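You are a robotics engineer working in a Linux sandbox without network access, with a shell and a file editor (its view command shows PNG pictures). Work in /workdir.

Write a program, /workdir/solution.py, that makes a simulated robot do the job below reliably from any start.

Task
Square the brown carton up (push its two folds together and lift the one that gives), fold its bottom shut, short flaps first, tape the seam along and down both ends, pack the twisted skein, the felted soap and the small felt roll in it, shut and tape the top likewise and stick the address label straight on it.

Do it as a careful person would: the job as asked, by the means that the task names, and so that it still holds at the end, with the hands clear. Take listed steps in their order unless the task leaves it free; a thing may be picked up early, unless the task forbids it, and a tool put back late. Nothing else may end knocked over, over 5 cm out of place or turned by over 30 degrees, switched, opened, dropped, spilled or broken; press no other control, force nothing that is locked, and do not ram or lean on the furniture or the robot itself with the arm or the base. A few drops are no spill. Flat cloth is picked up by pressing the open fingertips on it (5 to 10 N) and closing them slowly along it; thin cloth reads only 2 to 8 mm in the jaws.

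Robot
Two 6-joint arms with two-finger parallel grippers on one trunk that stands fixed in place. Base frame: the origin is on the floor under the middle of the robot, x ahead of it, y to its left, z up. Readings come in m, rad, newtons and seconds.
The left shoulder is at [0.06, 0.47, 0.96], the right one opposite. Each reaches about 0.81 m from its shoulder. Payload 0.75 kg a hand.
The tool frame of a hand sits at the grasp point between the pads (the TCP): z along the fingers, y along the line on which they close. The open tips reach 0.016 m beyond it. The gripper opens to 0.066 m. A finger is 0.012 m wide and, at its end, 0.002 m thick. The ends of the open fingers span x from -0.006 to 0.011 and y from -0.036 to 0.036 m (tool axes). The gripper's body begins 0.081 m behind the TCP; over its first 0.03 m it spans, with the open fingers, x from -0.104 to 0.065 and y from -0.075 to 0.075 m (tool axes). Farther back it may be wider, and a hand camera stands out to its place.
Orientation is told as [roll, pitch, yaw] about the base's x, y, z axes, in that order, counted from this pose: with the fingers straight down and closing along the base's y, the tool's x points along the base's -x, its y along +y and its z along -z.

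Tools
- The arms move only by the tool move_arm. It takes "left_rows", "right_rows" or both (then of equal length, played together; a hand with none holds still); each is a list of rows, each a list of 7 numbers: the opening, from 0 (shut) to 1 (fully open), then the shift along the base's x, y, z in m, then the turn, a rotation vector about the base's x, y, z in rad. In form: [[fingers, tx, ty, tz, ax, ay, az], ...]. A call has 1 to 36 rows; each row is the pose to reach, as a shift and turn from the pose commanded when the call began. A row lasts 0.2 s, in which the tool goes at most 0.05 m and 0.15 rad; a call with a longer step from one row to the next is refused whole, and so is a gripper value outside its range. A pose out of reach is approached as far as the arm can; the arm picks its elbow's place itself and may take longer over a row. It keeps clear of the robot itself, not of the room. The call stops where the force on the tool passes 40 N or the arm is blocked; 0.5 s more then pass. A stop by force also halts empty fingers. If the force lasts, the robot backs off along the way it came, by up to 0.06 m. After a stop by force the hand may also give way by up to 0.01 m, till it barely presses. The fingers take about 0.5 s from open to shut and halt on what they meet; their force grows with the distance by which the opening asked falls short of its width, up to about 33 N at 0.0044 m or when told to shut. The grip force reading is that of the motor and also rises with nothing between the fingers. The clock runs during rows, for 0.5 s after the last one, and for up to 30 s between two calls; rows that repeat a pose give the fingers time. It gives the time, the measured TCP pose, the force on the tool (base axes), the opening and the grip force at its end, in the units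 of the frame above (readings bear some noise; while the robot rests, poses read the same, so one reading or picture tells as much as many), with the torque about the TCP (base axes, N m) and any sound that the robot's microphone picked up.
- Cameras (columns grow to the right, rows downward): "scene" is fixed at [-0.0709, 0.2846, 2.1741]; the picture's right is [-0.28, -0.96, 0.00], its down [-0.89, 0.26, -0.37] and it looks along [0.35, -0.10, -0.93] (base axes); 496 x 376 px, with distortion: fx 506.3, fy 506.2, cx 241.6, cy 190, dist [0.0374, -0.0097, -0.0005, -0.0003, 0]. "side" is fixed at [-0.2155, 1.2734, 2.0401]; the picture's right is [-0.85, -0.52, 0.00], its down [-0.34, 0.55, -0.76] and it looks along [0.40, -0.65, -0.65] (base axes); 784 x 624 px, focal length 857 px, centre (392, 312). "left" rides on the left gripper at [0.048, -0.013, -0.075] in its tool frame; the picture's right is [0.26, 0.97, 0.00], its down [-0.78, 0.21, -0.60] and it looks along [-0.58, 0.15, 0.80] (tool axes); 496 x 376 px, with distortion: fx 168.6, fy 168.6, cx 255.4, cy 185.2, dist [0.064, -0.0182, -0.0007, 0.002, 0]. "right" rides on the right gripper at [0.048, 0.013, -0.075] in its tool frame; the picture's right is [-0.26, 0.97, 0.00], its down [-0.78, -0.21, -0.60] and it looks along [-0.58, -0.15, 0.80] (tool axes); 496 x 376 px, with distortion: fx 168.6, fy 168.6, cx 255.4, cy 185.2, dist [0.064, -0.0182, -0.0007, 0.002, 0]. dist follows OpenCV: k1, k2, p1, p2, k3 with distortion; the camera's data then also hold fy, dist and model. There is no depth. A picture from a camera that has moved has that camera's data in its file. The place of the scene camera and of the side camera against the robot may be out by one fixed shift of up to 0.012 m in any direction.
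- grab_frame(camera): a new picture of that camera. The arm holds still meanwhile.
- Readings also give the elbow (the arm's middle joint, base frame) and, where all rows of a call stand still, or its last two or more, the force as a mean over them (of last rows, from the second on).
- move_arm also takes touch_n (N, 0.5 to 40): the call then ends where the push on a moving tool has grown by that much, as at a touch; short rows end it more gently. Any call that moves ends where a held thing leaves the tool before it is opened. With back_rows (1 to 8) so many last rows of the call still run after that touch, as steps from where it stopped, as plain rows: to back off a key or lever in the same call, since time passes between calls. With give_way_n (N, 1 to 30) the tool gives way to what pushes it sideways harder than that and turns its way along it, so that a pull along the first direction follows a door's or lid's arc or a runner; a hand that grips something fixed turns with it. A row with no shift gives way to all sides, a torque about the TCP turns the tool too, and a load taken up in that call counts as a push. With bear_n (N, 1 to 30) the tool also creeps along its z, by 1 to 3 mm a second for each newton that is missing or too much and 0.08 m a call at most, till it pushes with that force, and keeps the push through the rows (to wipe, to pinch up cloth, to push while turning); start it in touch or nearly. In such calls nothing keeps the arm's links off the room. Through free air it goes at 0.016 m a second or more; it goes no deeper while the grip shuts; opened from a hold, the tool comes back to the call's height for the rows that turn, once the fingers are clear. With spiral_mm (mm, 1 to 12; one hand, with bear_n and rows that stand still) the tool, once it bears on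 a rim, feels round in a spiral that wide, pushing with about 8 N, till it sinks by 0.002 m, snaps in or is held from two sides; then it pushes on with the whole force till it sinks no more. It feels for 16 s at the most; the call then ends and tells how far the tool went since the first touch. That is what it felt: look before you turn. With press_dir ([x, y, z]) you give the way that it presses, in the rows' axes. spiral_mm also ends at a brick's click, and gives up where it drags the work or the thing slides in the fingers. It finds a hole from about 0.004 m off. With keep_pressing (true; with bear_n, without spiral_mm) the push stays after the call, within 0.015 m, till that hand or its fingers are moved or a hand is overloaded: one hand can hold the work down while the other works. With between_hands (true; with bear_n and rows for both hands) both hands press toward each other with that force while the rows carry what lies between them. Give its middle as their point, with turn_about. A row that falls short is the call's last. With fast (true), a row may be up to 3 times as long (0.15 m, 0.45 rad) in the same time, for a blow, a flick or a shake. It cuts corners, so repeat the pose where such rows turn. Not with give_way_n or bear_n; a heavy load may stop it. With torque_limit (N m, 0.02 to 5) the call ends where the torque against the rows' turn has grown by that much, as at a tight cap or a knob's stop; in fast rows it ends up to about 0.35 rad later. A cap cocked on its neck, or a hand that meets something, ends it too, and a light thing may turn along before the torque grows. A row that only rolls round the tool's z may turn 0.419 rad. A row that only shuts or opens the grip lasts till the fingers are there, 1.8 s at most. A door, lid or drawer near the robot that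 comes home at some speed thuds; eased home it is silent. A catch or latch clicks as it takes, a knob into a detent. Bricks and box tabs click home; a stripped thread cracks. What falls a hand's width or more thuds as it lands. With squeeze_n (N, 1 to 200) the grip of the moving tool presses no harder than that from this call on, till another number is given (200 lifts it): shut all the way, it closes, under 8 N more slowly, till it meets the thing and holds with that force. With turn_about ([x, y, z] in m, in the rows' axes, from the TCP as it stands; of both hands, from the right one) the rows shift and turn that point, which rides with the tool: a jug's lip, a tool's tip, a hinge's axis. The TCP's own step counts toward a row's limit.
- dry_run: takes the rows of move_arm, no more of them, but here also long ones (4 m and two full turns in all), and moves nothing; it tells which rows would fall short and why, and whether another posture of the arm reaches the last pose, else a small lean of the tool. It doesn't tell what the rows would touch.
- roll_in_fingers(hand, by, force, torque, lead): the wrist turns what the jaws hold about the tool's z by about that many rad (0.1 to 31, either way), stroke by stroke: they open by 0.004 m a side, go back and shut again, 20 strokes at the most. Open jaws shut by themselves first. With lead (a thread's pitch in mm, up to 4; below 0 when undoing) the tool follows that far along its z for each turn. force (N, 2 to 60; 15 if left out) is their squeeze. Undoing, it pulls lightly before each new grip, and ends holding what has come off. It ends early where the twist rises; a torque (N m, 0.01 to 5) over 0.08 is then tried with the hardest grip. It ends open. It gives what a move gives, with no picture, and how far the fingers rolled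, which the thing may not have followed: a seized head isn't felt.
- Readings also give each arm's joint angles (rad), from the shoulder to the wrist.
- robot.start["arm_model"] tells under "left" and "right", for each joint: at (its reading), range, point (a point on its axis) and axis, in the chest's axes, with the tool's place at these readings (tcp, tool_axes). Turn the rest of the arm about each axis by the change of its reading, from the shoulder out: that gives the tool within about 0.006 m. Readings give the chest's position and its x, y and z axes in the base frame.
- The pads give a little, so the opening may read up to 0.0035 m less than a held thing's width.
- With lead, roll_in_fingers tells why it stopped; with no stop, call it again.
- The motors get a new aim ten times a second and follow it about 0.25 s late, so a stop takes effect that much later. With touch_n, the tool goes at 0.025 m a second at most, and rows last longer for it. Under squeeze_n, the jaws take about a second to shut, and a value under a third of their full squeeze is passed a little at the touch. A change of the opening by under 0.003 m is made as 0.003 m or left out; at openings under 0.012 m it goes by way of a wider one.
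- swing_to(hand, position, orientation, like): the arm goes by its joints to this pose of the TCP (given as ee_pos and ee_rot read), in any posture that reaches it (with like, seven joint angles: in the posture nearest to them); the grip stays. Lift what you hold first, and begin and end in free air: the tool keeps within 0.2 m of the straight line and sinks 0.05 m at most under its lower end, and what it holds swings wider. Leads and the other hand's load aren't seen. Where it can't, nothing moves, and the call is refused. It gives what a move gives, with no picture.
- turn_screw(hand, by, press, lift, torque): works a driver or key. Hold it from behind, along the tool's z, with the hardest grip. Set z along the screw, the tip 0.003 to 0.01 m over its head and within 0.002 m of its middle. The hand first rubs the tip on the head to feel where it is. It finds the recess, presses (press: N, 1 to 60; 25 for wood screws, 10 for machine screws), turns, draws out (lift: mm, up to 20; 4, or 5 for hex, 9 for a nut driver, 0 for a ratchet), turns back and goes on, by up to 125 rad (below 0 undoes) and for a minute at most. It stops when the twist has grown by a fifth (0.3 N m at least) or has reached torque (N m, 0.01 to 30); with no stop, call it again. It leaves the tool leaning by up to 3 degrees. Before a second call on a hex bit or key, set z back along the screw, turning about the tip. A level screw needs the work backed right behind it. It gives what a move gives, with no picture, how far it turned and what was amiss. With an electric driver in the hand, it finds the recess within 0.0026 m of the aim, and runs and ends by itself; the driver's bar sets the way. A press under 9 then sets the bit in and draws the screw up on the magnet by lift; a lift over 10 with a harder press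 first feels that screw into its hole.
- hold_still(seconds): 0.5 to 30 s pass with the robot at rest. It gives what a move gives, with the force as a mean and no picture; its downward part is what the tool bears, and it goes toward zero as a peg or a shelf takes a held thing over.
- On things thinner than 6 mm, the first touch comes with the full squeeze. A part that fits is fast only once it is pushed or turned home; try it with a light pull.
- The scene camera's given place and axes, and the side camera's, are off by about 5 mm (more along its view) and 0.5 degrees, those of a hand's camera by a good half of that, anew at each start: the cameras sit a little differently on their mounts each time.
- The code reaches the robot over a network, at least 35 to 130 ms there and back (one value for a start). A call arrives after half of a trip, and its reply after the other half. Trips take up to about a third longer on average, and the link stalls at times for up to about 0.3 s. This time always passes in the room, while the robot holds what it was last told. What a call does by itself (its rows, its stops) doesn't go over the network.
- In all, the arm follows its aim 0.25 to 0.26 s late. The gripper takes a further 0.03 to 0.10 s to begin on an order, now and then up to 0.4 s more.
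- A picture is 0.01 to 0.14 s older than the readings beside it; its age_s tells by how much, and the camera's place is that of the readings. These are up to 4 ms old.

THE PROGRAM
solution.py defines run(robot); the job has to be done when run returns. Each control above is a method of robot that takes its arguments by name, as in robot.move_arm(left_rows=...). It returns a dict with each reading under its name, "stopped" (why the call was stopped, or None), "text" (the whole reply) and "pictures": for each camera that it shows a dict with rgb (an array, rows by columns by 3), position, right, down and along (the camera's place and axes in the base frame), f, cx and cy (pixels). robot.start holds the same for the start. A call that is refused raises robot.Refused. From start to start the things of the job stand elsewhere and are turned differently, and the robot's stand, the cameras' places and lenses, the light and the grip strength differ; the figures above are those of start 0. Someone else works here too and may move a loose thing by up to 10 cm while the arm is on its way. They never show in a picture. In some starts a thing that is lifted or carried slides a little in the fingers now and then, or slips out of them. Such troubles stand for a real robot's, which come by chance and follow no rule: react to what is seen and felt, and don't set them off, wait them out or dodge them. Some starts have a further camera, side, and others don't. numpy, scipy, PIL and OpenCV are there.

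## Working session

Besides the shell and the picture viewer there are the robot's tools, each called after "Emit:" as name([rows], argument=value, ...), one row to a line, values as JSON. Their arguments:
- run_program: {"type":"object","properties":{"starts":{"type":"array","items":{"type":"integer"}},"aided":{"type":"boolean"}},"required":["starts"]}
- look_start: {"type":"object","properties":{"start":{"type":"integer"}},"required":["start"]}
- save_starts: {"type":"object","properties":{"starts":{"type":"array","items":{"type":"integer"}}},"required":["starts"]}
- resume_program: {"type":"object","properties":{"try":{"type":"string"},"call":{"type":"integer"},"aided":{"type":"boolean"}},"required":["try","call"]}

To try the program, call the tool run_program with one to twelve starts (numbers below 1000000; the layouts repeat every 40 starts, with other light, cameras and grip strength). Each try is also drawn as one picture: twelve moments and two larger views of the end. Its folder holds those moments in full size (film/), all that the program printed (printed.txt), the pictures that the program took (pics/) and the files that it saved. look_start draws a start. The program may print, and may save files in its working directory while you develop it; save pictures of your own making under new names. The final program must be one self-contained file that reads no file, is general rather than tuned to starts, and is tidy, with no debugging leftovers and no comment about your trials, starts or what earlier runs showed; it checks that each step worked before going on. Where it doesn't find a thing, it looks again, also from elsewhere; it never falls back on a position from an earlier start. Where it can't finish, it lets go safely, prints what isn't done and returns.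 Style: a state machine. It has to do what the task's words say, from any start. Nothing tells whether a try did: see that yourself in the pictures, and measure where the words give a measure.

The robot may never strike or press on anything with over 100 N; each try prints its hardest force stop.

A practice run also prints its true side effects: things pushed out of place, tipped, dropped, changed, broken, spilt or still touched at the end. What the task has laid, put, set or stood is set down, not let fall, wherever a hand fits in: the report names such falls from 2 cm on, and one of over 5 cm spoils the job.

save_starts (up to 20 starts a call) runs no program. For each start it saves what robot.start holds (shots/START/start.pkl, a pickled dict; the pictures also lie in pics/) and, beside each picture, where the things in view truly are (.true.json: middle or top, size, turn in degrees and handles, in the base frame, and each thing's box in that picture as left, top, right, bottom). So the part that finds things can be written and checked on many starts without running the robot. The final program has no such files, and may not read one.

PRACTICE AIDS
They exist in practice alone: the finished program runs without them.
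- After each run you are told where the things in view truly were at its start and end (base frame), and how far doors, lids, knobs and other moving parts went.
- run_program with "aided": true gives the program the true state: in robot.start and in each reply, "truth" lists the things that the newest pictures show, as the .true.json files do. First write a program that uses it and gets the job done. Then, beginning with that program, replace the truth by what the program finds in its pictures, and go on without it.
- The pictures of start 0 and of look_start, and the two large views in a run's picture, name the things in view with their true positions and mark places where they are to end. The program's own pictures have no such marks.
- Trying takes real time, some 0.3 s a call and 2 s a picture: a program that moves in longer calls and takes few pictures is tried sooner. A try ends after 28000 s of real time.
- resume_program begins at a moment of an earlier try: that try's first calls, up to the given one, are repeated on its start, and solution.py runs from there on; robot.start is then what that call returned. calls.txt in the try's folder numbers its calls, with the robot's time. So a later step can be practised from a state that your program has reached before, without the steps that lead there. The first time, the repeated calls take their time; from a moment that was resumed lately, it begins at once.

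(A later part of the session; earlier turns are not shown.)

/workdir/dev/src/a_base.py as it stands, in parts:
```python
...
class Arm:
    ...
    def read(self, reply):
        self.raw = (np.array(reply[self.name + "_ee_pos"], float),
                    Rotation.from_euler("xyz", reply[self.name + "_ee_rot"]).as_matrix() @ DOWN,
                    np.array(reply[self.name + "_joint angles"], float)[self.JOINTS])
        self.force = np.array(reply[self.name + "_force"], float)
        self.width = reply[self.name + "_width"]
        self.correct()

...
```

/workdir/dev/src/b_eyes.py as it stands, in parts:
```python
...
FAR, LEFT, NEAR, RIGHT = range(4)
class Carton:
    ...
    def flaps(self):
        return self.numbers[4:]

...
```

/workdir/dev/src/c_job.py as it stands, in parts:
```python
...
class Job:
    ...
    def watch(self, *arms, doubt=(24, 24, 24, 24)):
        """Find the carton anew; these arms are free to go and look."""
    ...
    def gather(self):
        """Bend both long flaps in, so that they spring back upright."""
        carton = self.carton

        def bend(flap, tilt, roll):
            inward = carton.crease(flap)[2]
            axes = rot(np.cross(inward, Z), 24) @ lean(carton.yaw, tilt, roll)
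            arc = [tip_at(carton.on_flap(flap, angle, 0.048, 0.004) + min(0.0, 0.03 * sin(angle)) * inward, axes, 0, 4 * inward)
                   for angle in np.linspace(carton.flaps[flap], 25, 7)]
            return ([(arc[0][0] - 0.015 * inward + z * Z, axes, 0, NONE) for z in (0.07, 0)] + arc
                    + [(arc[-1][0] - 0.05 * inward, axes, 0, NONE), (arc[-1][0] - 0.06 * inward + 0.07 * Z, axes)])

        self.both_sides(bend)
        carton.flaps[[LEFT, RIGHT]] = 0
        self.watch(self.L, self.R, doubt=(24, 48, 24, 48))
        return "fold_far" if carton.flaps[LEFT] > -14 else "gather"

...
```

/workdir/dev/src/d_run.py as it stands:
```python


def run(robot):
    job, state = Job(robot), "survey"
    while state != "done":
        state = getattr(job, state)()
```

```bash
cd /workdir; cat dev/src/z_dbg.py; cat dev/mk.sh; cat runs/091_start0/log.txt | cut -c1-260 | tail -50
```

```text
# ---------------------------------------------------------------- development aids
import pickle, time, os, glob, traceback, json
np.set_printoptions(precision=3, suppress=True, linewidth=200)
CFG = json.load(open("/workdir/tmp/cfg.json"))
LOG = open("log.txt", "w")
def log(*a):
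    print(*a, file=LOG, flush=True)
def say(*a):
    print(*a); log(*a)
class Spy:
    Refused = Exception
    def __init__(self, robot):
        self.robot, self.start, self.n, self.truth, self.last, self.Refused = robot, robot.start, 0, {}, robot.start, robot.Refused
    def move_arm(self, **k):
        self.n += 1; self.last = self.robot.move_arm(**k); r = self.last["stopped"]
        if r: (log if "as much as was asked" in r else say)(f"  STOP {self.n}", r[8:90])
        for line in self.last["text"].split("\n"):
            if "out of reach" in line: log("  FAR", line[:10], line[58:260])
        return self.last
    def swing_to(self, **k):
        self.n += 1; self.last = self.robot.swing_to(**k); log(f" [{self.n} flip {k['hand']}]", self.last["stopped"]); return self.last
    def grab_frame(self, **k):
        self.n += 1; r = self.robot.grab_frame(**k)
        self.truth.update({t["name"]: {**t, "n": self.n} for t in r.get("truth", [])}); return r
    def __getstate__(self):
        return {k: v for k, v in self.__dict__.items() if k in ("n", "truth")}
    def fresh(self, age=3):
        return {k: t for k, t in self.truth.items() if t["n"] > self.n - age}
_row = Arm.row
def row(self, p, R, gain):
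    miss = self.ik(p, R)[1]
    if miss > 0.002:
        self.missed = max(getattr(self, "missed", 0), miss)
    return _row(self, p, R, gain)
Arm.row = row
_go = Hands.go
SHORTS = {"left bottom flap": "lb", "right bottom flap": "rb", "front bottom flap": "fb", "back bottom flap": "bb", "left top flap": "lt", "right top flap": "rt", "front top flap": "ft", "back top flap": "bt", "left wall": "W", "right wall": "W", "back wall": "Wb"}
def peek(hands, cams=None):
    spy = hands.robot; cams = cams or CFG.get("cams", ["scene"]); n0 = spy.n
    for c in cams: spy.grab_frame(camera=c)
    T = spy.fresh(len(cams)); c = T.get("brown carton"); spy.n = n0
    for t in T.values(): t["n"] = n0 - 10
    A = {SHORTS[k[13:]]: round(t["now"]) for k, t in T.items() if k[13:] in SHORTS}
    out = " ".join(f"{k}{v}" for k, v in sorted(A.items()) if v) + (f" c {c['centre']} {c['yaw']:.0f} t{c.get('tilt')}" if c else "")
    for name in CFG.get("things", []):
        t = T.get(NAMES[name]); out += f" {name} {t['centre']} {t['yaw']:.0f} t{t.get('tilt')}" if t else ""
    t, job = T.get("teal tape gun"), JOB[0]
    if t and c and hands.R.holds == "gun" and hasattr(job, "gun"):
        G = hands.R.R @ job.gun[1]; a, b = unit(G @ vec(-0.093, -0.018, 0)), unit(np.subtract(t["handles"][0], t["centre"]))
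        G = turn(np.cross(a, b)) @ G; r = t["centre"] + G @ ROLLER; mid, yaw = true_middle(T, job.carton); e = heading(yaw)
        out += f" ROLLER {(1000 * vec((r - mid) @ e, (r - mid) @ heading(yaw + 90), r[2] - job.carton.top[2])).round()} psi {wrap(math.degrees(math.atan2(G[2, 0], -G[:, 0] @ e)) + 180) - 180:.0f} err {((hands.R.p + hands.R.R @ job.gun[0] - r) * 1000).round()} boxerr {((job.carton.middle - mid) * 1000).round()[:2]} {job.carton.yaw - yaw:.0f}"
    log("      ", out); return T
JOB = [None]
def true_middle(T, carton):
    c, e = np.array(T["brown carton"]["centre"]), heading(T["brown carton"]["yaw"])
    n = np.cross(Z, e); n *= np.sign(n @ (carton.middle - c))
    return c + 0.072 * n, carton.yaw + wrap(T["brown carton"]["yaw"] - carton.yaw, 180)
def go(self, ways, *a, **k):
    import sys
    f = sys._getframe(1); where = f"{f.f_code.co_name}:{f.f_lineno}"
    if f.f_code.co_name in CFG.get("peek", []):
        ways = {x: [w] if isinstance(w, tuple) else list(w) for x, w in ways.items()}; n = max(map(len, ways.values())); m = CFG.get("every", 1)
        for i in range(0, n, m):
            go1(self, {x: w[min(i, len(w) - 1):i + m] for x, w in ways.items()}, where, *a, **{**k, "free": k.get("free") and i + m >= n}); peek(self)
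    else:
        go1(self, ways, where, *a, **k)
def go1(self, ways, where, *a, **k):
    n = len(self.heard)
    r = None
    try:
        _go(self, ways, *a, **k)
    except Stopped as ex:
        r = ex
    log(f" [{self.robot.n} {self.robot.last['time_s']:.0f}s {where}]", *(f"{x.name[0]} {x.tip} e{((x.p - x.aim[0]) * 1000).round().astype(int)} r{np.degrees(norm(rotvec(x.R @ x.aim[1].T))):.0f} F{x.force.round().astype(int)} w{x.width}" for x in ways))
    for x in ways:
        if getattr(x, "missed", 0):
            (say if x.missed > 0.008 else log)(f"  REACH {where} {x.name} short {x.missed:.3f} to {x.aim[0]} q {x.aim_q.round(2)}"); x.missed = 0.0
        if norm(x.q - x.aim_q) > 0.5:
            say(f"  OFF {self.robot.n} {where} {x.name} q {x.q.round(2)} aim {x.aim_q.round(2)}")
    if self.heard[n:]:
        log("   heard", self.heard[n:][:200])
    if r:
        log("  ^ raised in", where); raise r
Hands.go = go
_choose = Hands.choose
def choose(self, arm, *a, **k):
    r = _choose(self, arm, *a, **k); (say if r[2] > 2.5 else log)(f"  choose {arm.name}", [round(float(v), 3) for v in r[0]], r[1].round(1), f"{r[2]:.2f}"); return r
Hands.choose = choose
SPY = [None]
def dump(tag, views, *more):
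    pickle.dump(([(v.rgb, v.camera, v.position, v.axes, v.K, v.dist, v.gain) for v in views], SPY[0].fresh(len(views)), *more), open(f"{tag}{SPY[0].n:03d}.pkl", "wb"))
def carton_error(c, numbers, T):
    k = Carton(c.pose, 0, 0, 0); k.numbers = numbers; out = []
    for f in range(4):
        m = k.crease(f)[0]
        t = min((t for n, t in T.items() if n.endswith("flap")), key=lambda t: norm(m - t["pivot"]), default=None)
        out.append("?" if not t or norm(m - t["pivot"]) > 0.045 else f"{'{:.0f},{:.0f},{:.0f}'.format(*((m - t['pivot']) * 1000))}@{numbers[4 + f]:.0f}/{t['now']:.0f}")
    return " ".join(out)
_fit = Carton.fit
def fit(self, views, span, doubt):
    t0 = time.process_time(); numbers, share = _fit(self, views, span, doubt)
    dump("fit", views, self.pose, self.numbers.copy(), span, doubt, numbers)
    (say if (CFG.get("fits") or share < 0.66) and self.pose != "lying" else log)(f"  fit {SPY[0].n} {self.pose} {numbers[0]:.3f} {numbers[1]:.3f} {numbers[2]:.0f} sh{numbers[3]:.0f} q{share:.2f}", carton_error(self, numbers, SPY[0].fresh()), f"{time.process_time() - t0:.0f}s")
    return numbers, share
Carton.fit = fit
_find_flat = find_flat
def find_flat(views, *a):
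    p, share = _find_flat(views, *a); t = SPY[0].fresh(len(views)).get("brown carton")
    log("  flat", p, f"{share:.2f}", t and (t["centre"], t["yaw"])); return p, share
NAMES = dict(skein='twisted skein', roll='small felt roll', soap='felted soap', gun='teal tape gun', label='address label')
_spot = spot
def spot(name, views, *a, **k):
    p, score = _spot(name, views, *a, **k); t = SPY[0].fresh(len(views) * 2).get(NAMES[name])
    if len(views) < 5: dump("spot", views, name, a, p)
    log("  spot", name, p, f"{score:.2f}", t and f"err {((p[:2] - t['centre'][:2]) * 1000).round()} {wrap(p[2] - t['yaw'] - 90 * (name == 'label'), 180):.0f}"); return p, score
_held = find_held_gun
def find_held_gun(view, p, R):
    seat, share = _held(view, p, R)
    log(f"  held {np.degrees(np.arctan2(seat[1][2, 0], seat[1][0, 0])):.0f} roller {(seat[0] + seat[1] @ ROLLER)} q{share:.2f}"); return seat, share
def key(r):
    return np.r_[r["left_ee_pos"], r["right_ee_pos"], r["left_ee_rot"], r["right_ee_rot"], r["time_s"] * 0.002]
def run(robot):
    spy = SPY[0] = Spy(robot); job, state = Job(spy), "survey"; JOB[0] = job
    if robot.start["time_s"] > 1:
        f = min(sorted(glob.glob("/workdir/runs/*/state*.key"), reverse=True), key=lambda f: round(norm(np.loadtxt(f) - key(robot.start)), 3))
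        state, old = unpack(open(f[:-3] + "pkl", "rb").read()); print("resumed", f[14:], state, f"{norm(np.loadtxt(f) - key(robot.start)):.3f}")
        if norm(np.loadtxt(f) - key(robot.start)) > 0.05: return
        state = CFG.get("as", {}).get(state, state)
        spy.n, spy.truth = old.hands.robot.n, old.hands.robot.truth; old.hands.robot = spy
        for x in (old.L, old.R): x.__dict__.setdefault("holds", None)
        old.go = old.hands.go; old.hands.heard = ''; job.__dict__.update(old.__dict__)
    trail, seen = [], {}
    try:
        while state != "done":
            open(f"state{spy.n:03d}.pkl", "wb").write(pack((state, job))); np.savetxt(f"state{spy.n:03d}.key", key(spy.last))
            log("==", state, spy.n); trail.append(f"{state}@{spy.n}"); seen[state] = seen.get(state, 0) + 1
            if not hasattr(job, state) or seen[state] > CFG.get('max', 5) or state == CFG.get("stop") and seen[state] >= CFG.get("nth", 1) and len(trail) > 1:
                break
            job.visits[state] += 1
            state = getattr(job, state)()
    except Exception:
        say("".join(traceback.format_exc().splitlines(True)[-4:]))
    print(" ".join(trail), "->", state)
import io
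CLASSES = dict(Job=Job, Hands=Hands, Arm=Arm, Eyes=Eyes, Carton=Carton, Spy=Spy)
def pack(x):
    class P(pickle.Pickler):
        def persistent_id(self, o):
            return o.__name__ if isinstance(o, type) and o in CLASSES.values() else None
    go_, x[1].go = x[1].go, None
    b = io.BytesIO(); P(b).dump(x); x[1].go = go_; return b.getvalue()
def unpack(b):
    class U(pickle.Unpickler):
        def persistent_load(self, i):
            return CLASSES[i]
    return U(io.BytesIO(b)).load()
_roll_tape = Job.roll_tape
def roll_tape(self, st):
    n = _roll_tape(self, st); print(f" rips{n}", end=""); return n
Job.roll_tape = roll_tape
#!/bin/bash
# usage: mk.sh '{"stop":"state"}' [extra.py]  builds the debug program;  mk.sh final   builds the plain one
cd /workdir/dev/src
if [ "$1" = final ]; then cat a_base.py b_eyes.py c_job.py d_run.py > /workdir/solution.py
else echo "$1" > /workdir/tmp/cfg.json; cat a_base.py b_eyes.py c_job.py d_run.py z_dbg.py $2 > /workdir/solution.py; fi
python3 -m py_compile /workdir/solution.py
 [251 450s travel:495] l [0.39  0.059 0.943] e[0 0 1] r0 F[-4  6 -1] w0.0659
  choose left [0.0, 4.0] [ 0.3  0.4  1.7  0.1  1.  -1. ] 0.05
 [253 456s travel:495] l [0.467 0.334 0.852] e[0 0 2] r0 F[1 0 3] w0.0591
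  spot roll [  0.468   0.334 -74.102] 0.89 err [-6. -1.] -0
 [256 458s pack:1589] l [0.468 0.334 0.789] e[ 0  0 -1] r0 F[1 0 2] w0.0591
 [257 459s pack:1591] l [0.468 0.335 0.747] e[0 1 0] r0 F[1 1 3] w0.0591
 [258 461s jaws:379] l [0.468 0.335 0.747] e[0 1 0] r0 F[0 0 3] w0.0359
 [259 463s pack:1599] l [0.469 0.334 0.847] e[ 1  0 -3] r0 F[ 1  0 -5] w0.0359
 [260 468s travel:495] l [0.394 0.051 0.954] e[ 0 -2 -1] r0 F[ 5 -8  0] w0.0359
 [261 470s pack:1605] l [0.395 0.054 0.83 ] e[1 1 0] r0 F[ 1 -1  2] w0.0359
 [262 472s pack:1606] l [0.368 0.049 0.797] e[0 0 0] r0 F[ 1 -1  2] w0.0359
 [263 472s lower:404] l [0.369 0.05  0.79 ] e[0 1 0] r0 F[1 0 2] w0.0359
 [264 473s lower:404] l [0.369 0.049 0.786] e[0 0 3] r1 F[-2  1  6] w0.0359
 [265 474s lower:404] l [0.37  0.048 0.782] e[ 2 -1  6] r1 F[-2  2 10] w0.0359
 [266 476s jaws:379] l [0.371 0.048 0.78 ] e[2 0 4] r1 F[-2  2  9] w0.0456
 [267 479s pack:1609] l [0.394 0.053 0.951] e[ 0  0 -4] r0 F[ 1 -2 -4] w0.0459
== pack 267
 [268 486s travel:495] l [0.389 0.059 0.938] e[-1  0 -4] r1 F[ 7 -9  0] w0.0659
== gather 269
  choose left [15.0, 180.0] [ 0.7 -0.   2.   0.1  0.7 -2.3] 0.07
 [270 490s travel:495] l [0.379 0.197 0.95 ] e[2 0 2] r0 F[ 5 -5 -1] w0.0
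  choose right [15.0, 0.0] [0.8 0.3 1.5 0.2 0.8 0.5] 0.08
 [271 493s travel:495] r [ 0.423 -0.079  0.947] e[-1 -1  1] r0 F[-6 -5 -1] w0.0
 [272 494s both_sides:1544] l [0.377 0.199 0.879] e[0 2 1] r0 F[0 0 3] w0.0 r [ 0.423 -0.078  0.878] e[-1  0  2] r0 F[2 1 2] w0.0
 [273 498s both_sides:1545] l [0.38  0.162 0.888] e[-1 -3  0] r0 F[ 5 -5 -2] w0.0 r [ 0.42  -0.042  0.884] e[ 2  1 -4] r0 F[ 6  8 -2] w0.0
 [274 500s both_sides:1546] l [0.38  0.174 0.958] e[0 0 0] r0 F[ 1 -2 -4] w0.0 r [ 0.422 -0.052  0.954] e[ 2  1 -4] r0 F[ 1  1 -3] w0.0
 [275 505s travel:495] l [0.351 0.245 0.961] e[ 0 -1  1] r0 F[ 6 -2 -1] w0.0659 r [ 0.353 -0.122  0.96 ] e[2 2 0] r0 F[6 5 0] w0.0659
  fit 278 upright 0.402 0.065 8 sh3 q0.88 -5,1,-0@2/0 -6,2,-0@3/5 -5,2,-0@-0/0 -5,2,-0@2/2 1s
== fold_far 278
  choose left [0.055, -20.0, 180.0, 0.055, -20.0, 180.0] [ 1.1  0.7  0.9 -0.3  1.5  1.3] 0.16
 [279 512s travel:495] l [ 0.359 -0.012  0.957] e[ 0 -1  1] r0 F[-4 10 -2] w0.0659
 [280 514s pinch:1250] l [ 0.368 -0.011  0.88 ] e[2 1 2] r1 F[-1  0  2] w0.0659
 [281 516s jaws:379] l [ 0.368 -0.011  0.878] e[2 1 0] r0 F[-2  3  2] w0.0024
 [282 517s hold:1315] l [ 0.368 -0.012  0.878] e[2 0 1] r0 F[-5  8  1] w0.0024
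 [283 520s set_down:1277] l [0.309 0.04  0.879] e[ 3  3 -6] r1 F[ 3 -5 -4] w0.0024
 [284 521s set_down:1278] l [0.307 0.051 0.878] e[-2 -2  1] r0 F[ 1 -5 -1] w0.0024
 [285 522s hold:1319] l [0.307 0.051 0.878] e[-3 -1  1] r0 F[ 2 -5  5] w0.0024
 [286 524s travel:495] r [ 0.341 -0.164  0.96 ] e[2 1 0] r0 F[ 5  3 -1] w0.0659
  fit 289 upright 0.383 0.022 -81 sh3 q0.84 -7,1,-0@1/0 -6,1,-0@8/5 -5,2,-0@1/0 -6,2,-0@-0/-0 1s
  choose right [6.0] [ 0.8  0.3  1.5 -0.1  1.3  0.6] 0.18
 [290 529s travel:495] r [ 0.389 -0.167  0.947] e[-3 -1 -1] r0 F[-5 -5 -2] w0.0659
 [291 530s fold_far:1339] r [ 0.392 -0.157  0.889] e[1 0 0] r0 F[1 1 3] w0.0659
  STOP 292 in row 14 (right hand): the force on the tool passed its limit at 42 N (the readin
 [292 533s fold_far:1340] r [ 0.418 -0.113  0.88 ] e[0 0 0] r0 F[-1 -2 -1] w0.0659
  ^ raised in fold_far:1340
    ~~~^^^^^^^^^^^^^^^^^^^^^
  File "solution.py", line 362, in go
    raise Stopped(why)
<run_path>.Stopped: stopped in row 14 (right hand): the force on the tool passed its limit at 42 N (the readings are from after the stop); the commanded pose is now the measured one
```

```bash
cd /workdir; ls runs/091_start0 runs/091_start0/film runs/091_start0/pics | head -80; tail -5 runs/091_start0/calls.txt | cut -c1-400; cat dev/mont.py; cat dev/sim.py
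```

```text
runs/091_start0:
calls.txt
film
film.png
fit278.pkl
fit289.pkl
log.txt
pics
printed.txt
solution.py
spot218.pkl
spot236.pkl
spot255.pkl
state212.key
state212.pkl
state231.key
state231.pkl
state250.key
state250.pkl
state267.key
state267.pkl
state269.key
state269.pkl
state278.key
state278.pkl

runs/091_start0/film:
00_369s.png
01_370s.png
02_384s.png
03_407s.png
04_418s.png
05_443s.png
06_443s.png
07_456s.png
08_486s.png
09_505s.png
10_524s.png
11_533s.png

runs/091_start0/pics:
255_scene.json
255_scene.png
257_left.json
257_left.png
260_left.json
260_left.png
261_scene.json
261_scene.png
277_left.json
277_left.png
279_left.json
279_left.png
280_scene.json
280_scene.png
297_left.json
297_left.png
299_left.json
299_left.png
300_scene.json
300_scene.png
315_left.json
315_left.png
322_left.json
322_left.png
323_right.json
323_right.png
324_scene.json
324_scene.png
333_left.json
333_left.png
334_right.json
334_right.png
335_scene.json
335_scene.png
288 523.7 s grab_frame
289 523.8 s grab_frame
290 528.7 s move_arm
291 529.9 s move_arm
292 533.1 s move_arm
import sys
from PIL import Image, ImageDraw
def mont(out, files, cols=2, scale=1.0, rot=False, crop=None):
    ims=[]
    for f in files:
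        im=Image.open(f).convert('RGB')
        if crop: im=im.crop(crop)
        if rot: im=im.rotate(180)
        im=im.resize((int(im.width*scale),int(im.height*scale)),Image.LANCZOS)
        ImageDraw.Draw(im).text((3,3),f.split('/')[-1],fill=(255,0,0))
        ims.append(im)
    w=max(i.width for i in ims); h=max(i.height for i in ims)
    W=Image.new('RGB',(w*cols,h*((len(ims)+cols-1)//cols)))
    for i,im in enumerate(ims): W.paste(im,((i%cols)*w,(i//cols)*h))
    W.save(out)
if __name__=='__main__':
    import argparse
    a=argparse.ArgumentParser(); a.add_argument('files',nargs='+'); a.add_argument('-o',default='/workdir/tmp/a.png'); a.add_argument('-c',type=int,default=2); a.add_argument('-s',type=float,default=1.0); a.add_argument('-r',action='store_true'); a.add_argument('-k',default=None)
    n=a.parse_args(); mont(n.o,n.files,n.c,n.s,n.r,tuple(map(int,n.k.split(','))) if n.k else None)
"""Kinematic stand-in for the robot: follows commands exactly, no pictures."""
exec(open('/workdir/dev/off.py').read()); exec(open('/workdir/dev/src/c_job.py').read())
np.set_printoptions(precision=2)
OUT = []
def _go(self, ways, step=0.03, swing=0.11, **k):
    ways = {arm: [way] if isinstance(way, tuple) else list(way) for arm, way in ways.items()}
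    rows = self.fill(ways, {arm: (*arm.aim, arm.grip, arm.push) for arm in ways}, step, swing)
    who = sys._getframe(1).f_code.co_name; miss = {a: 0 for a in ways}; hit = 0; sing = {a: 9 for a in ways}; room = 0
    for i in range(len(next(iter(rows.values())))):
        for arm in ways:
            p, A, arm.grip, arm.push = rows[arm][i]; miss[arm] = max(miss[arm], arm.ik(p, A)[1]); arm.row(p, A, 5); arm.p, arm.R = arm.aim; arm.q = arm.aim_q; sing[arm] = min(sing[arm], abs(arm.q[4]))
            room = max(room, overlap(arm.balls(*arm.aim), self.solid['table'] + self.solid['stand']), overlap(arm.balls(*arm.aim, 0), self.solid['stand']))
        hit = max(hit, overlap(self.L.balls(*self.L.aim), self.R.blocks()))
    for arm in ways:
        if miss[arm] > 0.004: OUT.append(f"!{who} {arm.name[0]} short {miss[arm]:.3f}")
        if sing[arm] < 0.15: OUT.append(f'!{who} {arm.name[0]} sing {sing[arm]:.2f}')
    if room > 0: OUT.append(f'!{who} room {room:.3f}')
    if hit > 0.004: OUT.append(f"!{who} hands {hit:.3f}")
Hands.go = _go
_choose = Hands.choose
def choose(self, arm, *a, **k):
    r = _choose(self, arm, *a, **k); OUT.append(f"{arm.name[0]}{[round(float(v), 3) if abs(v) < 1 and v else int(v) for v in r[0]]}{r[2]:.1f}".replace(" ", "")); return r
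Hands.choose = choose
WIDTH = [0.003]
_jaws = Hands.jaws
def jaws(self, arms, grip, push=None):
    _jaws(self, arms, grip, push)
    for a in arms: a.width = max(grip * JAWS, WIDTH[0])
Hands.jaws = jaws
def watch(self, *arms, **k):
    if arms: self.hands.travel({arm: self.lookout(arm, self.carton.middle) for arm in arms})
    self.solid["carton"] = self.carton.blocks()
Job.watch = watch
Job.locate = lambda *a, **k: True
Job.stands_still = lambda *a, **k: True
NAMES = dict(skein='twisted skein', roll='small felt roll', soap='felted soap', gun='teal tape gun', label='address label')
def make(s):
    job = Job(Fake(pickle.load(open(f'/workdir/shots/{s}/start.pkl', 'rb')))); T = lay.things(s)
    job.front = T['leaflet']['centre'][0] - 0.385 if 'leaflet' in T else 0.3
    job.solid["back"] = [between((job.front + 0.35, -0.02, 0), (1, 0.7, 1.04)), between((job.front + 0.49, -1, 0), (1, 1, 1.1))]
    for k, n in NAMES.items():
        if n in T: job.note(k, vec(*T[n]['centre'][:2], T[n]['yaw'] + 90 * (k == 'label')))
        else: job.solid[k] = []
    OUT.clear(); return job

def flip(self, arm, q):
    arm.aim, arm.aim_q = arm.pose(q), q; arm.p, arm.R = arm.aim; OUT.append("flip" + arm.name[0])
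Hands.flip = flip
TILT = [40]
def find_held_gun(*a):
    axes = lean(0, TILT[0], 180).T; return (-axes @ HANDLE, axes), 1
Eyes.look = lambda *a: None
_rt = Job.roll_tape
def rt(self, st):
    _rt(self, st); self.hands.heard = "snap"; return 9
Job.roll_tape = rt
```

```bash
cd /workdir; python3 -c "
from PIL import Image
print(Image.open('runs/091_start0/film/11_533s.png').size, Image.open('runs/091_start0/film.png').size)"; python3 dev/mont.py -s 1.0 runs/091_start0/film/10_524s.png runs/091_start0/film/11_533s.png; grep -A14 "== fold_far" runs/090_start0/log.txt | head -0; awk '/== fold_far/{c++} c==1' runs/090_start0/log.txt | cut -c1-200 | tail -16
```

```text
(640, 400) (1280, 1000)
 [287 524s set_down:1277] l [0.308 0.051 0.878] e[-2 -1  0] r1 F[ 2 -7  2] w0.0024
 [288 524s hold:1318] l [0.307 0.052 0.878] e[-3  0  0] r0 F[ 0 -4  4] w0.0024
 [289 526s travel:494] r [ 0.338 -0.163  0.961] e[-1  2  1] r0 F[ 4  4 -1] w0.0659
  fit 292 upright 0.384 0.021 -81 sh3 q0.83 -7,1,-0@1/0 -6,1,-0@2/0 -5,1,-0@1/0 -6,2,-0@-0/0 1s
  choose right [6.0] [ 0.8  0.3  1.5 -0.1  1.3  0.6] 0.18
 [293 531s travel:494] r [ 0.392 -0.168  0.948] e[ 0  0 -1] r0 F[-6 -5 -2] w0.0659
 [294 532s fold_far:1338] r [ 0.391 -0.157  0.889] e[1 2 1] r0 F[0 1 2] w0.0659
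 [295 537s fold_far:1339] r [ 0.422 -0.07   0.82 ] e[-6  8 10] r2 F[-2  0 12] w0.0659
 [296 539s fold_far:1340] r [ 0.418 -0.069  0.815] e[-10  10   4] r2 F[2 7 1] w0.0254
 [297 540s jaws:378] r [ 0.418 -0.069  0.815] e[-10  10   4] r1 F[1 6 2] w0.0251
 [298 542s jaws:378] r [ 0.424 -0.076  0.815] e[-4  3  5] r1 F[3 6 1] w0.0659
 [299 544s fold_far:1343] r [ 0.407 -0.085  0.937] e[-1 -2 -4] r1 F[ 1  0 -3] w0.0659
 [300 545s jaws:378] l [0.309 0.056 0.877] e[-1  4 -1] r0 F[ 0  1 -1] w0.0659
 [301 546s let_go:1264] l [0.31  0.065 0.931] e[ 3  1 -4] r0 F[ 1 -1 -4] w0.0659
 [302 550s travel:494] l [0.337 0.202 0.959] e[ 1  0 -1] r0 F[ 6 -3  0] w0.0659 r [ 0.334 -0.167  0.959] e[-1  0 -1] r0 F[5 4 0] w0.0659
  fit 305 upright 0.384 0.021 -81 sh3 q0.87 -6,2,-0@76/74 -8,3,-0@1/0 -8,2,-0@-2/0 -7,1,-0@-1/-1 1s
```

View /workdir/tmp/a.png

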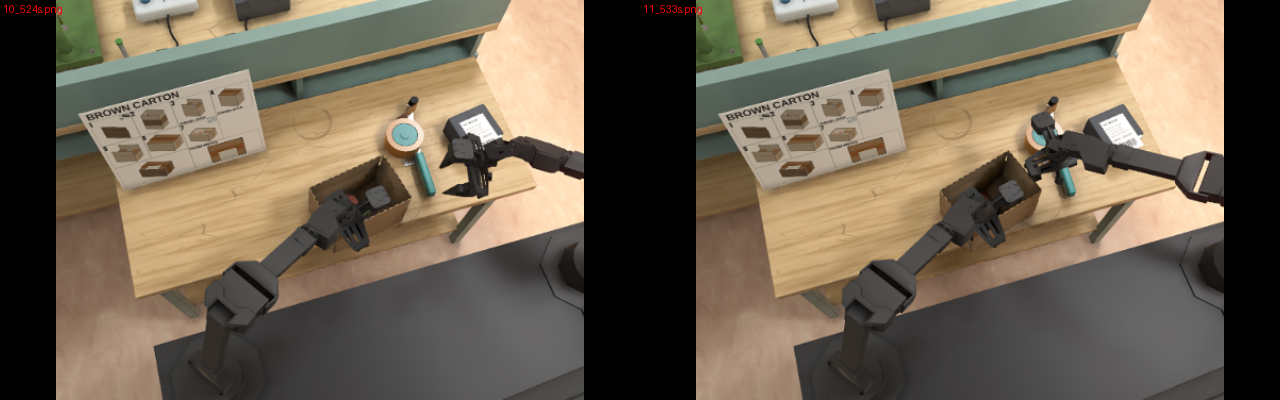

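```bash
cd /workdir; python3 - <<'E'
p='dev/src/c_job.py'; s=open(p).read()
s=s.replace("for angle in np.linspace(carton.flaps[flap], 25, 7)]","for angle in np.linspace(carton.flaps[flap], -8 - 0.55 * carton.flaps[flap], 7)]")
s=s.replace('''        carton.flaps[[LEFT, RIGHT]] = 0
        self.watch(self.L, self.R, doubt=(24, 48, 24, 48))
        return "fold_far" if carton.flaps[LEFT] > -14 else "gather"''','''        carton.flaps[[LEFT, RIGHT]] = -6
        self.watch(self.L, self.R, doubt=(24, 48, 24, 48))
        return "fold_far" if carton.flaps[LEFT] > -14 else "gather"''')
open(p,'w').write(s)
E
dev/mk.sh '{"fits":1,"max":3}'
```

```text
(no output)
```

Emit:
resume_program(try="091_start0", call=269, aided=true)

```text
start 0: the program ran to its end; ended at 759 s after 144 calls; force stops 0; side effects: none; picture: runs/092_start0/film.png
truly, at the start (base frame, m): brown carton middle [0.495, 0.122, 0.742], turned -85.0 degrees; twisted skein middle [0.518, 0.536, 0.758], turned 175.0 degrees; brown carton inside top [0.451, 0.119, 0.813], turned -85.0 degrees; felted soap middle [0.387, 0.399, 0.756], turned 102.0 degrees; small felt roll middle [0.474, 0.335, 0.759], turned -74.0 degrees; address label middle [0.499, -0.385, 0.815], turned -81.0 degrees; leaflet middle [0.709, 0.42, 0.887], turned -88.0 degrees; brown carton left bottom flap middle [0.41, 0.15, 0.748], turned to 0.0 degrees (shut 90.0, open 0.0); brown carton left wall middle [0.492, 0.157, 0.748], turned to 2.0 degrees (shut 90.0, open 0.0); brown carton back bottom flap middle [0.421, -0.024, 0.751], turned to 0.0 degrees (shut 90.0, open 0.0); brown carton left top flap middle [0.574, 0.164, 0.748], turned to 0.0 degrees (shut 90.0, open 0.0); brown carton front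 bottom flap middle [0.409, 0.115, 0.742], turned to 0.0 degrees (shut 90.0, open 0.0); brown carton front top flap middle [0.581, 0.13, 0.742], turned to 0.0 degrees (shut 90.0, open 0.0); brown carton back wall middle [0.507, -0.017, 0.751], turned to 178.0 degrees (shut 90.0, open 0.0); teal tape gun middle [0.531, -0.195, 0.769], turned -3.0 degrees; brown carton back top flap middle [0.593, -0.01, 0.751], turned to 0.0 degrees (shut 90.0, open 0.0)
truly, at the end (base frame, m): brown carton middle [0.39, -0.055, 0.792], turned 152.0 degrees; twisted skein middle [0.378, -0.018, 0.766], turned 156.0 degrees; felted soap middle [0.419, 0.047, 0.762], turned 152.0 degrees; small felt roll middle [0.391, 0.017, 0.788], turned -24.0 degrees; address label middle [0.416, -0.002, 0.845], turned -119.0 degrees; brown carton front top flap middle [0.407, -0.023, 0.843], turned to 90.3 degrees (shut 90.0, open 0.0); brown carton right top flap middle [0.359, 0.045, 0.839], turned to 90.0 degrees (shut 90.0, open 0.0); brown carton back top flap middle [0.435, 0.044, 0.843], turned to 90.3 degrees (shut 90.0, open 0.0); brown carton right wall middle [0.327, 0.061, 0.792], turned to 87.2 degrees (shut 90.0, open 0.0); brown carton left top flap middle [0.483, -0.024, 0.836], turned to 94.3 degrees (shut 90.0, open 0.0); brown carton back wall middle [0.452, 0.075, 0.792], turned to 92.8 degrees (shut 90.0, open 0.0); brown carton left wall middle [0.515, -0.04, 0.792], turned to 87.2 degrees (shut 90.0, open 0.0); teal tape gun middle [0.531, -0.19, 0.769], turned -4.0 degrees; brown carton right bottom flap middle [0.359, 0.045, 0.745], turned to 89.7 degrees (shut 90.0, open 0.0); brown carton front bottom flap middle [0.407, -0.023, 0.742], turned to 90.0 degrees (shut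 90.0, open 0.0); label feeder middle [0.525, -0.38, 0.777], turned -81.0 degrees
truly, parts that move: brown carton left bottom flap turns from 90 (shut) to 0 (open) degrees: 0 at the start, 0 to 89.9 on the way, 89.7 at the end; brown carton left wall turns from 90 (shut) to 0 (open) degrees: 2 at the start, 2 to 87.3 on the way, 87.2 at the end; brown carton back bottom flap turns from 90 (shut) to 0 (open) degrees: 0 at the start, 0 to 90.3 on the way, 90 at the end; brown carton left top flap turns from 90 (shut) to 0 (open) degrees: 0 at the start, 0 to 172 on the way, 94.3 at the end; brown carton front bottom flap turns from 90 (shut) to 0 (open) degrees: 0 at the start, 0 to 90.2 on the way, 90 at the end; brown carton front top flap turns from 90 (shut) to 0 (open) degrees: 0 at the start, -37.8 to 90.4 on the way, 90.3 at the end; brown carton back wall turns from 90 (shut) to 0 (open) degrees: 178 at the start, 92.7 to 178 on the way, 92.8 at the end; brown carton back top flap turns from 90 (shut) to 0 (open) degrees: 0 at the start, -37.2 to 90.4 on the way, 90.3 at the end
resumed 091_start0/state269.key gather 0.001
  fit 278 upright 0.401 0.064 8 sh2 q0.87 -5,1,-0@3/0 -5,1,-0@-8/-5 -5,1,-0@-2/0 -5,1,-0@-7/-7 1s
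  fit 289 upright 0.388 0.030 -80 sh3 q0.86 -6,1,-0@-0/0 -4,1,-1@-3/-5 -4,2,-2@1/0 -5,1,-1@-1/-1 1s
  STOP 293 in row 4 (right hand): the held thing left the tool; the commanded pose is now the
  fit 302 upright 0.386 0.030 -80 sh3 q0.88 -8,2,-0@94/94 -7,3,-0@-4/-5 -6,2,-0@1/0 -7,2,-0@-8/-7 1s
  fit 313 upright 0.414 0.013 -29 sh3 q0.84 -6,1,-0@95/94 -6,2,-0@-6/-5 -6,2,-0@-2/0 -5,1,-0@1/-0 1s
  fit 322 upright 0.412 0.013 -29 sh3 q0.75 -9,1,-0@91/94 -8,2,-0@-0/-2 -8,3,-0@188/102 -8,1,-0@-7/-7 1s
  fit 332 upright 0.414 0.011 -28 sh0 q0.77 -5,1,-0@90/94 -3,-1,-0@94/90 -6,-1,-0@90/91 -7,1,-0@89/90 1s
 rips1 rips4 rips6 rips3  fit 377 upright 0.414 0.013 -29 sh3 q0.76 -6,-1,-0@90/94 -6,1,-0@79/90 -6,2,-0@90/90 -6,1,-0@79/90 1s
  fit 413 upright 0.414 0.013 -28 sh3 q0.80 -6,2,-0@88/94 -7,3,-0@67/90 -7,3,-0@89/90 -6,3,-0@79/90 1s
gather@269 fold_far@278 fold_near@302 fold_right@322 fold_left@325 take_gun@332 tape@339 put_gun@369 take_label@377 stick_label@390 -> done
```

View /workdir/runs/092_start0/film.png

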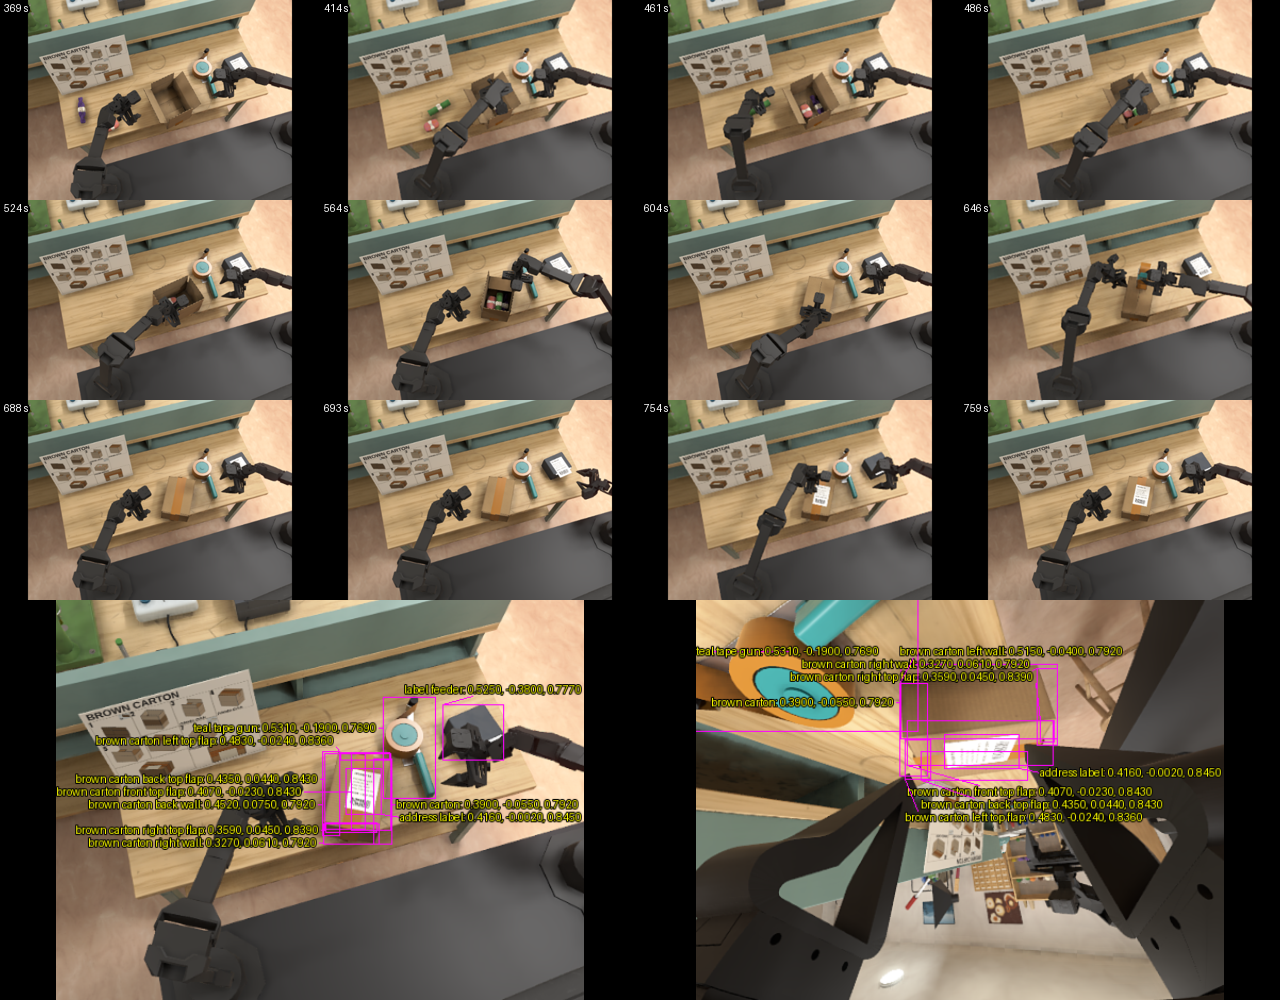

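```bash
cd /workdir; ls runs/092_start0/pics/*.png | tail -14; grep -n "heard" runs/092_start0/log.txt | cut -c1-200
```

```text
runs/092_start0/pics/412_right.png
runs/092_start0/pics/414_right.png
runs/092_start0/pics/416_right.png
runs/092_start0/pics/426_left.png
runs/092_start0/pics/427_right.png
runs/092_start0/pics/428_scene.png
runs/092_start0/pics/432_right.png
runs/092_start0/pics/433_scene.png
runs/092_start0/pics/446_left.png
runs/092_start0/pics/447_right.png
runs/092_start0/pics/448_scene.png
runs/092_start0/pics/463_left.png
runs/092_start0/pics/464_right.png
runs/092_start0/pics/465_scene.png
82:   heard  rip
85:   heard  rip, rip
88:   heard  rip
91:   heard  rip
99:   heard  rip, rip
102:   heard  rip, rip
105:   heard  rip, rip
108:   heard  rip
111:   heard  rip, snap, rip
113:   heard  snap
```

```bash
cd /workdir; sed -n 76,118p runs/092_start0/log.txt | cut -c1-170; cd runs/092_start0/pics; python3 /workdir/dev/mont.py -r -s 1.3 -c 2 426_left.png 427_right.png 446_left.png 447_right.png 463_left.png 464_right.png
```

```text
  held 37 roller [0.149 0.035 0.117] q0.76
 [343 628s roll_tape:1457] r [ 0.576 -0.064  0.973] e[1 0 2] r1 F[0 0 0] w0.0216
  held 36 roller [0.15  0.035 0.115] q0.79
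 [345 630s roll_tape:1457] r [ 0.536 -0.038  0.959] e[-9  9 -7] r4 F[13  5 -5] w0.0216
  held 37 roller [0.15  0.032 0.116] q0.77
 [347 633s roll_tape:1457] r [ 0.516 -0.029  1.011] e[-10   8  -7] r4 F[14  5 -6] w0.0216
   heard  rip
  held 37 roller [0.149 0.031 0.118] q0.79
 [349 636s roll_tape:1457] r [ 0.459 -0.003  1.034] e[-1 -1 -2] r1 F[ 7  8 -1] w0.0216
   heard  rip, rip
  held 37 roller [0.15  0.032 0.116] q0.78
 [351 638s roll_tape:1457] r [0.439 0.007 1.031] e[ 3 -4 -2] r2 F[6 6 4] w0.0216
   heard  rip
  held 38 roller [0.148 0.031 0.119] q0.78
 [353 639s roll_tape:1457] r [0.425 0.016 1.036] e[ 5 -4 -1] r2 F[-1 -2  0] w0.0216
   heard  rip
 [354 642s tape:1484] l [0.395 0.135 0.898] e[1 0 2] r1 F[ 4 -6 -3] w0.0389
  choose left [-90.0] [ 0.5  0.8  1.1  0.8  1.3 -0.2] 0.07
 [355 646s travel:495] l [0.461 0.063 0.898] e[1 0 3] r1 F[-9  5  1] w0.0
 [356 647s steady:1470] l [0.449 0.043 0.86 ] e[-1 -3  3] r0 F[1 0 2] w0.0
 [357 648s steady:1471] l [0.447 0.048 0.842] e[-3  2 -3] r1 F[ 0  3 15] w0.0
  held 38 roller [0.148 0.031 0.119] q0.78
 [359 652s roll_tape:1457] r [0.358 0.052 1.032] e[ 6 -3 -2] r2 F[ 0 -2  5] w0.0216
   heard  rip, rip
  held 37 roller [0.15  0.032 0.117] q0.79
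 [361 656s roll_tape:1457] r [0.263 0.106 1.001] e[ 6  1 -7] r2 F[ 1 -6  2] w0.0216
   heard  rip, rip
  held 38 roller [0.147 0.031 0.119] q0.79
 [363 660s roll_tape:1457] r [0.187 0.146 0.963] e[3 3 1] r2 F[ 0  0 -2] w0.0216
   heard  rip, rip
  held 37 roller [0.15  0.033 0.116] q0.79
 [365 662s roll_tape:1457] r [0.2   0.137 0.944] e[ 6 -1  0] r4 F[-4  2 -2] w0.0219
   heard  rip
  held 39 roller [0.145 0.041 0.121] q0.79
 [367 664s roll_tape:1457] r [0.199 0.136 0.909] e[ 5 -3  0] r5 F[-4 -5 -2] w0.0224
   heard  rip, snap, rip
 [368 667s tape:1489] r [0.199 0.136 1.077] e[ 1  0 -8] r1 F[ 1  1 -8] w0.0224
   heard  snap
 [369 669s tape:1492] l [0.486 0.12  0.893] e[ 1  2 -8] r1 F[ 1 -2 -4] w0.0659
== put_gun 369
  choose right [] [ 0.7  0.3  1.8 -0.7  0.7 -1.8] 0.12
 [370 674s travel:495] r [ 0.483 -0.204  0.882] e[ 2 -1 -3] r1 F[ 6  6 -8] w0.0216
 [371 678s put_gun:1430] r [ 0.48  -0.203  0.76 ] e[-1  0  1] r1 F[-5 -3  2] w0.0216
```

View /workdir/tmp/a.png

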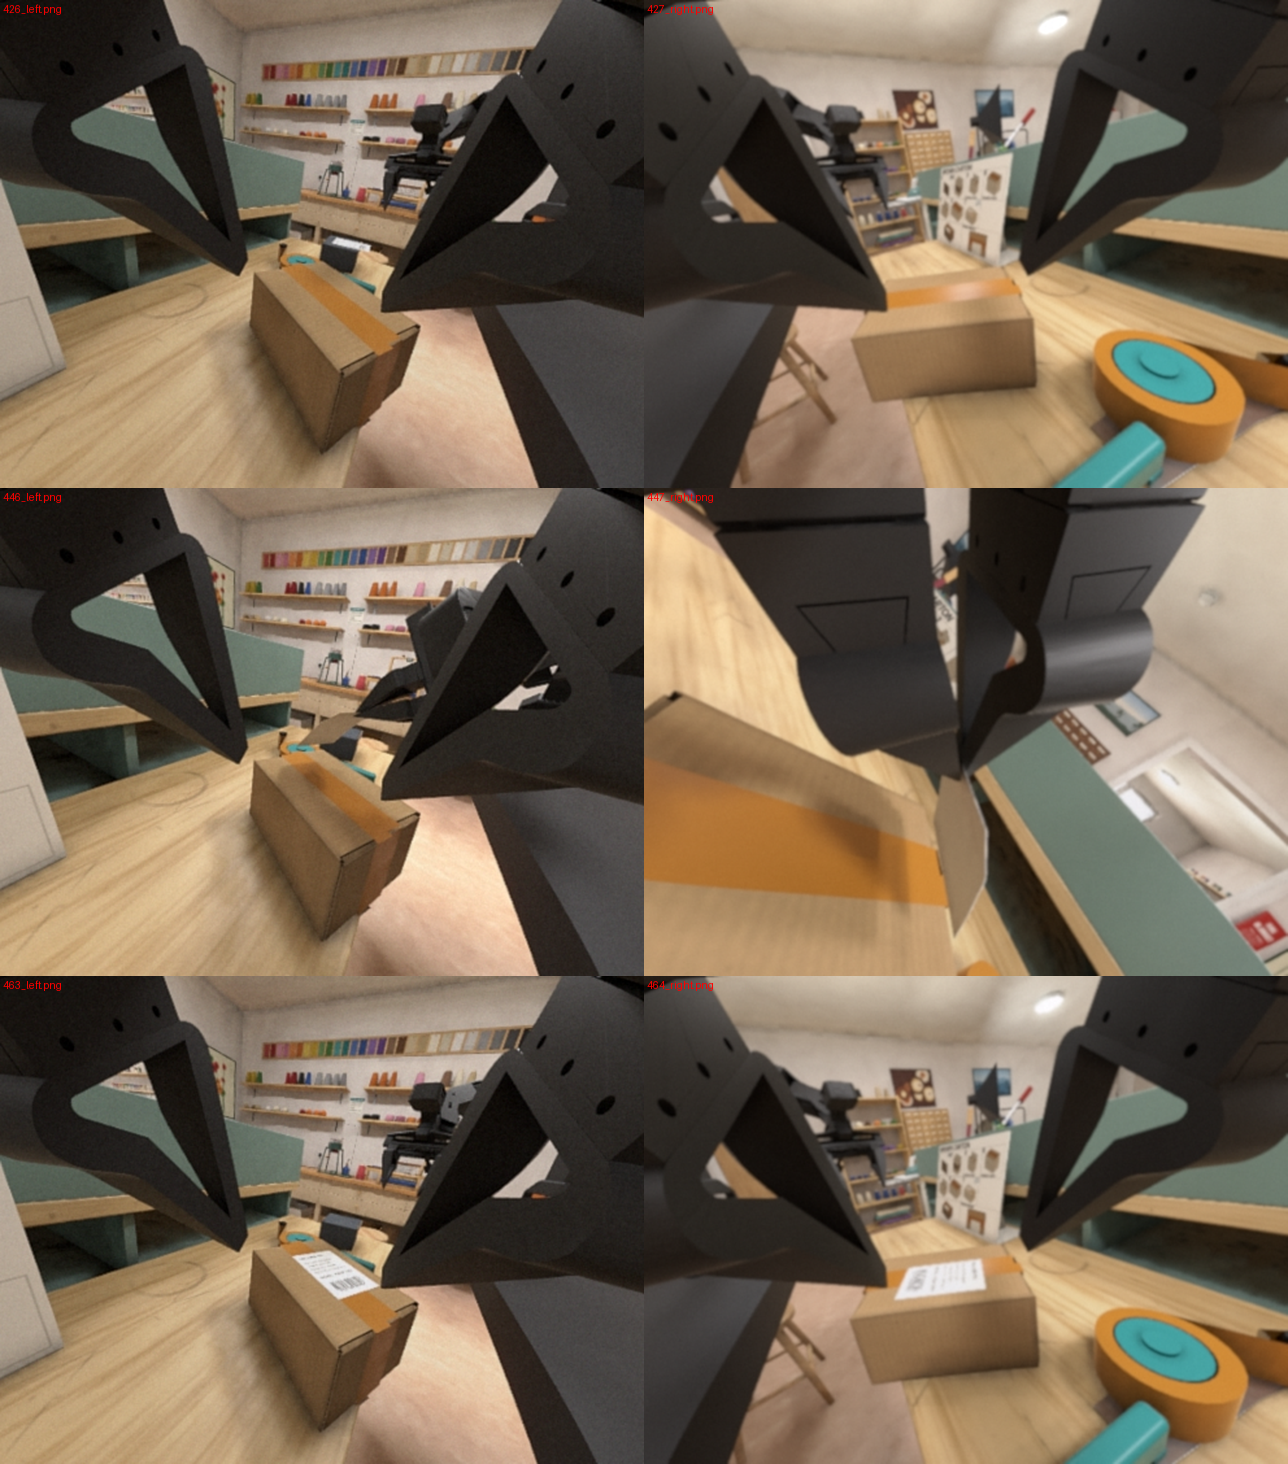

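```bash
cd /workdir/runs/092_start0/pics; python3 /workdir/dev/mont.py -r -s 6 -c 1 -k 150,10,320,190 426_left.png; python3 /workdir/dev/mont.py -o /workdir/tmp/b.png -r -s 1.2 -c 2 410_right.png 412_right.png 414_right.png 416_right.png
```

```text
(no output)
```

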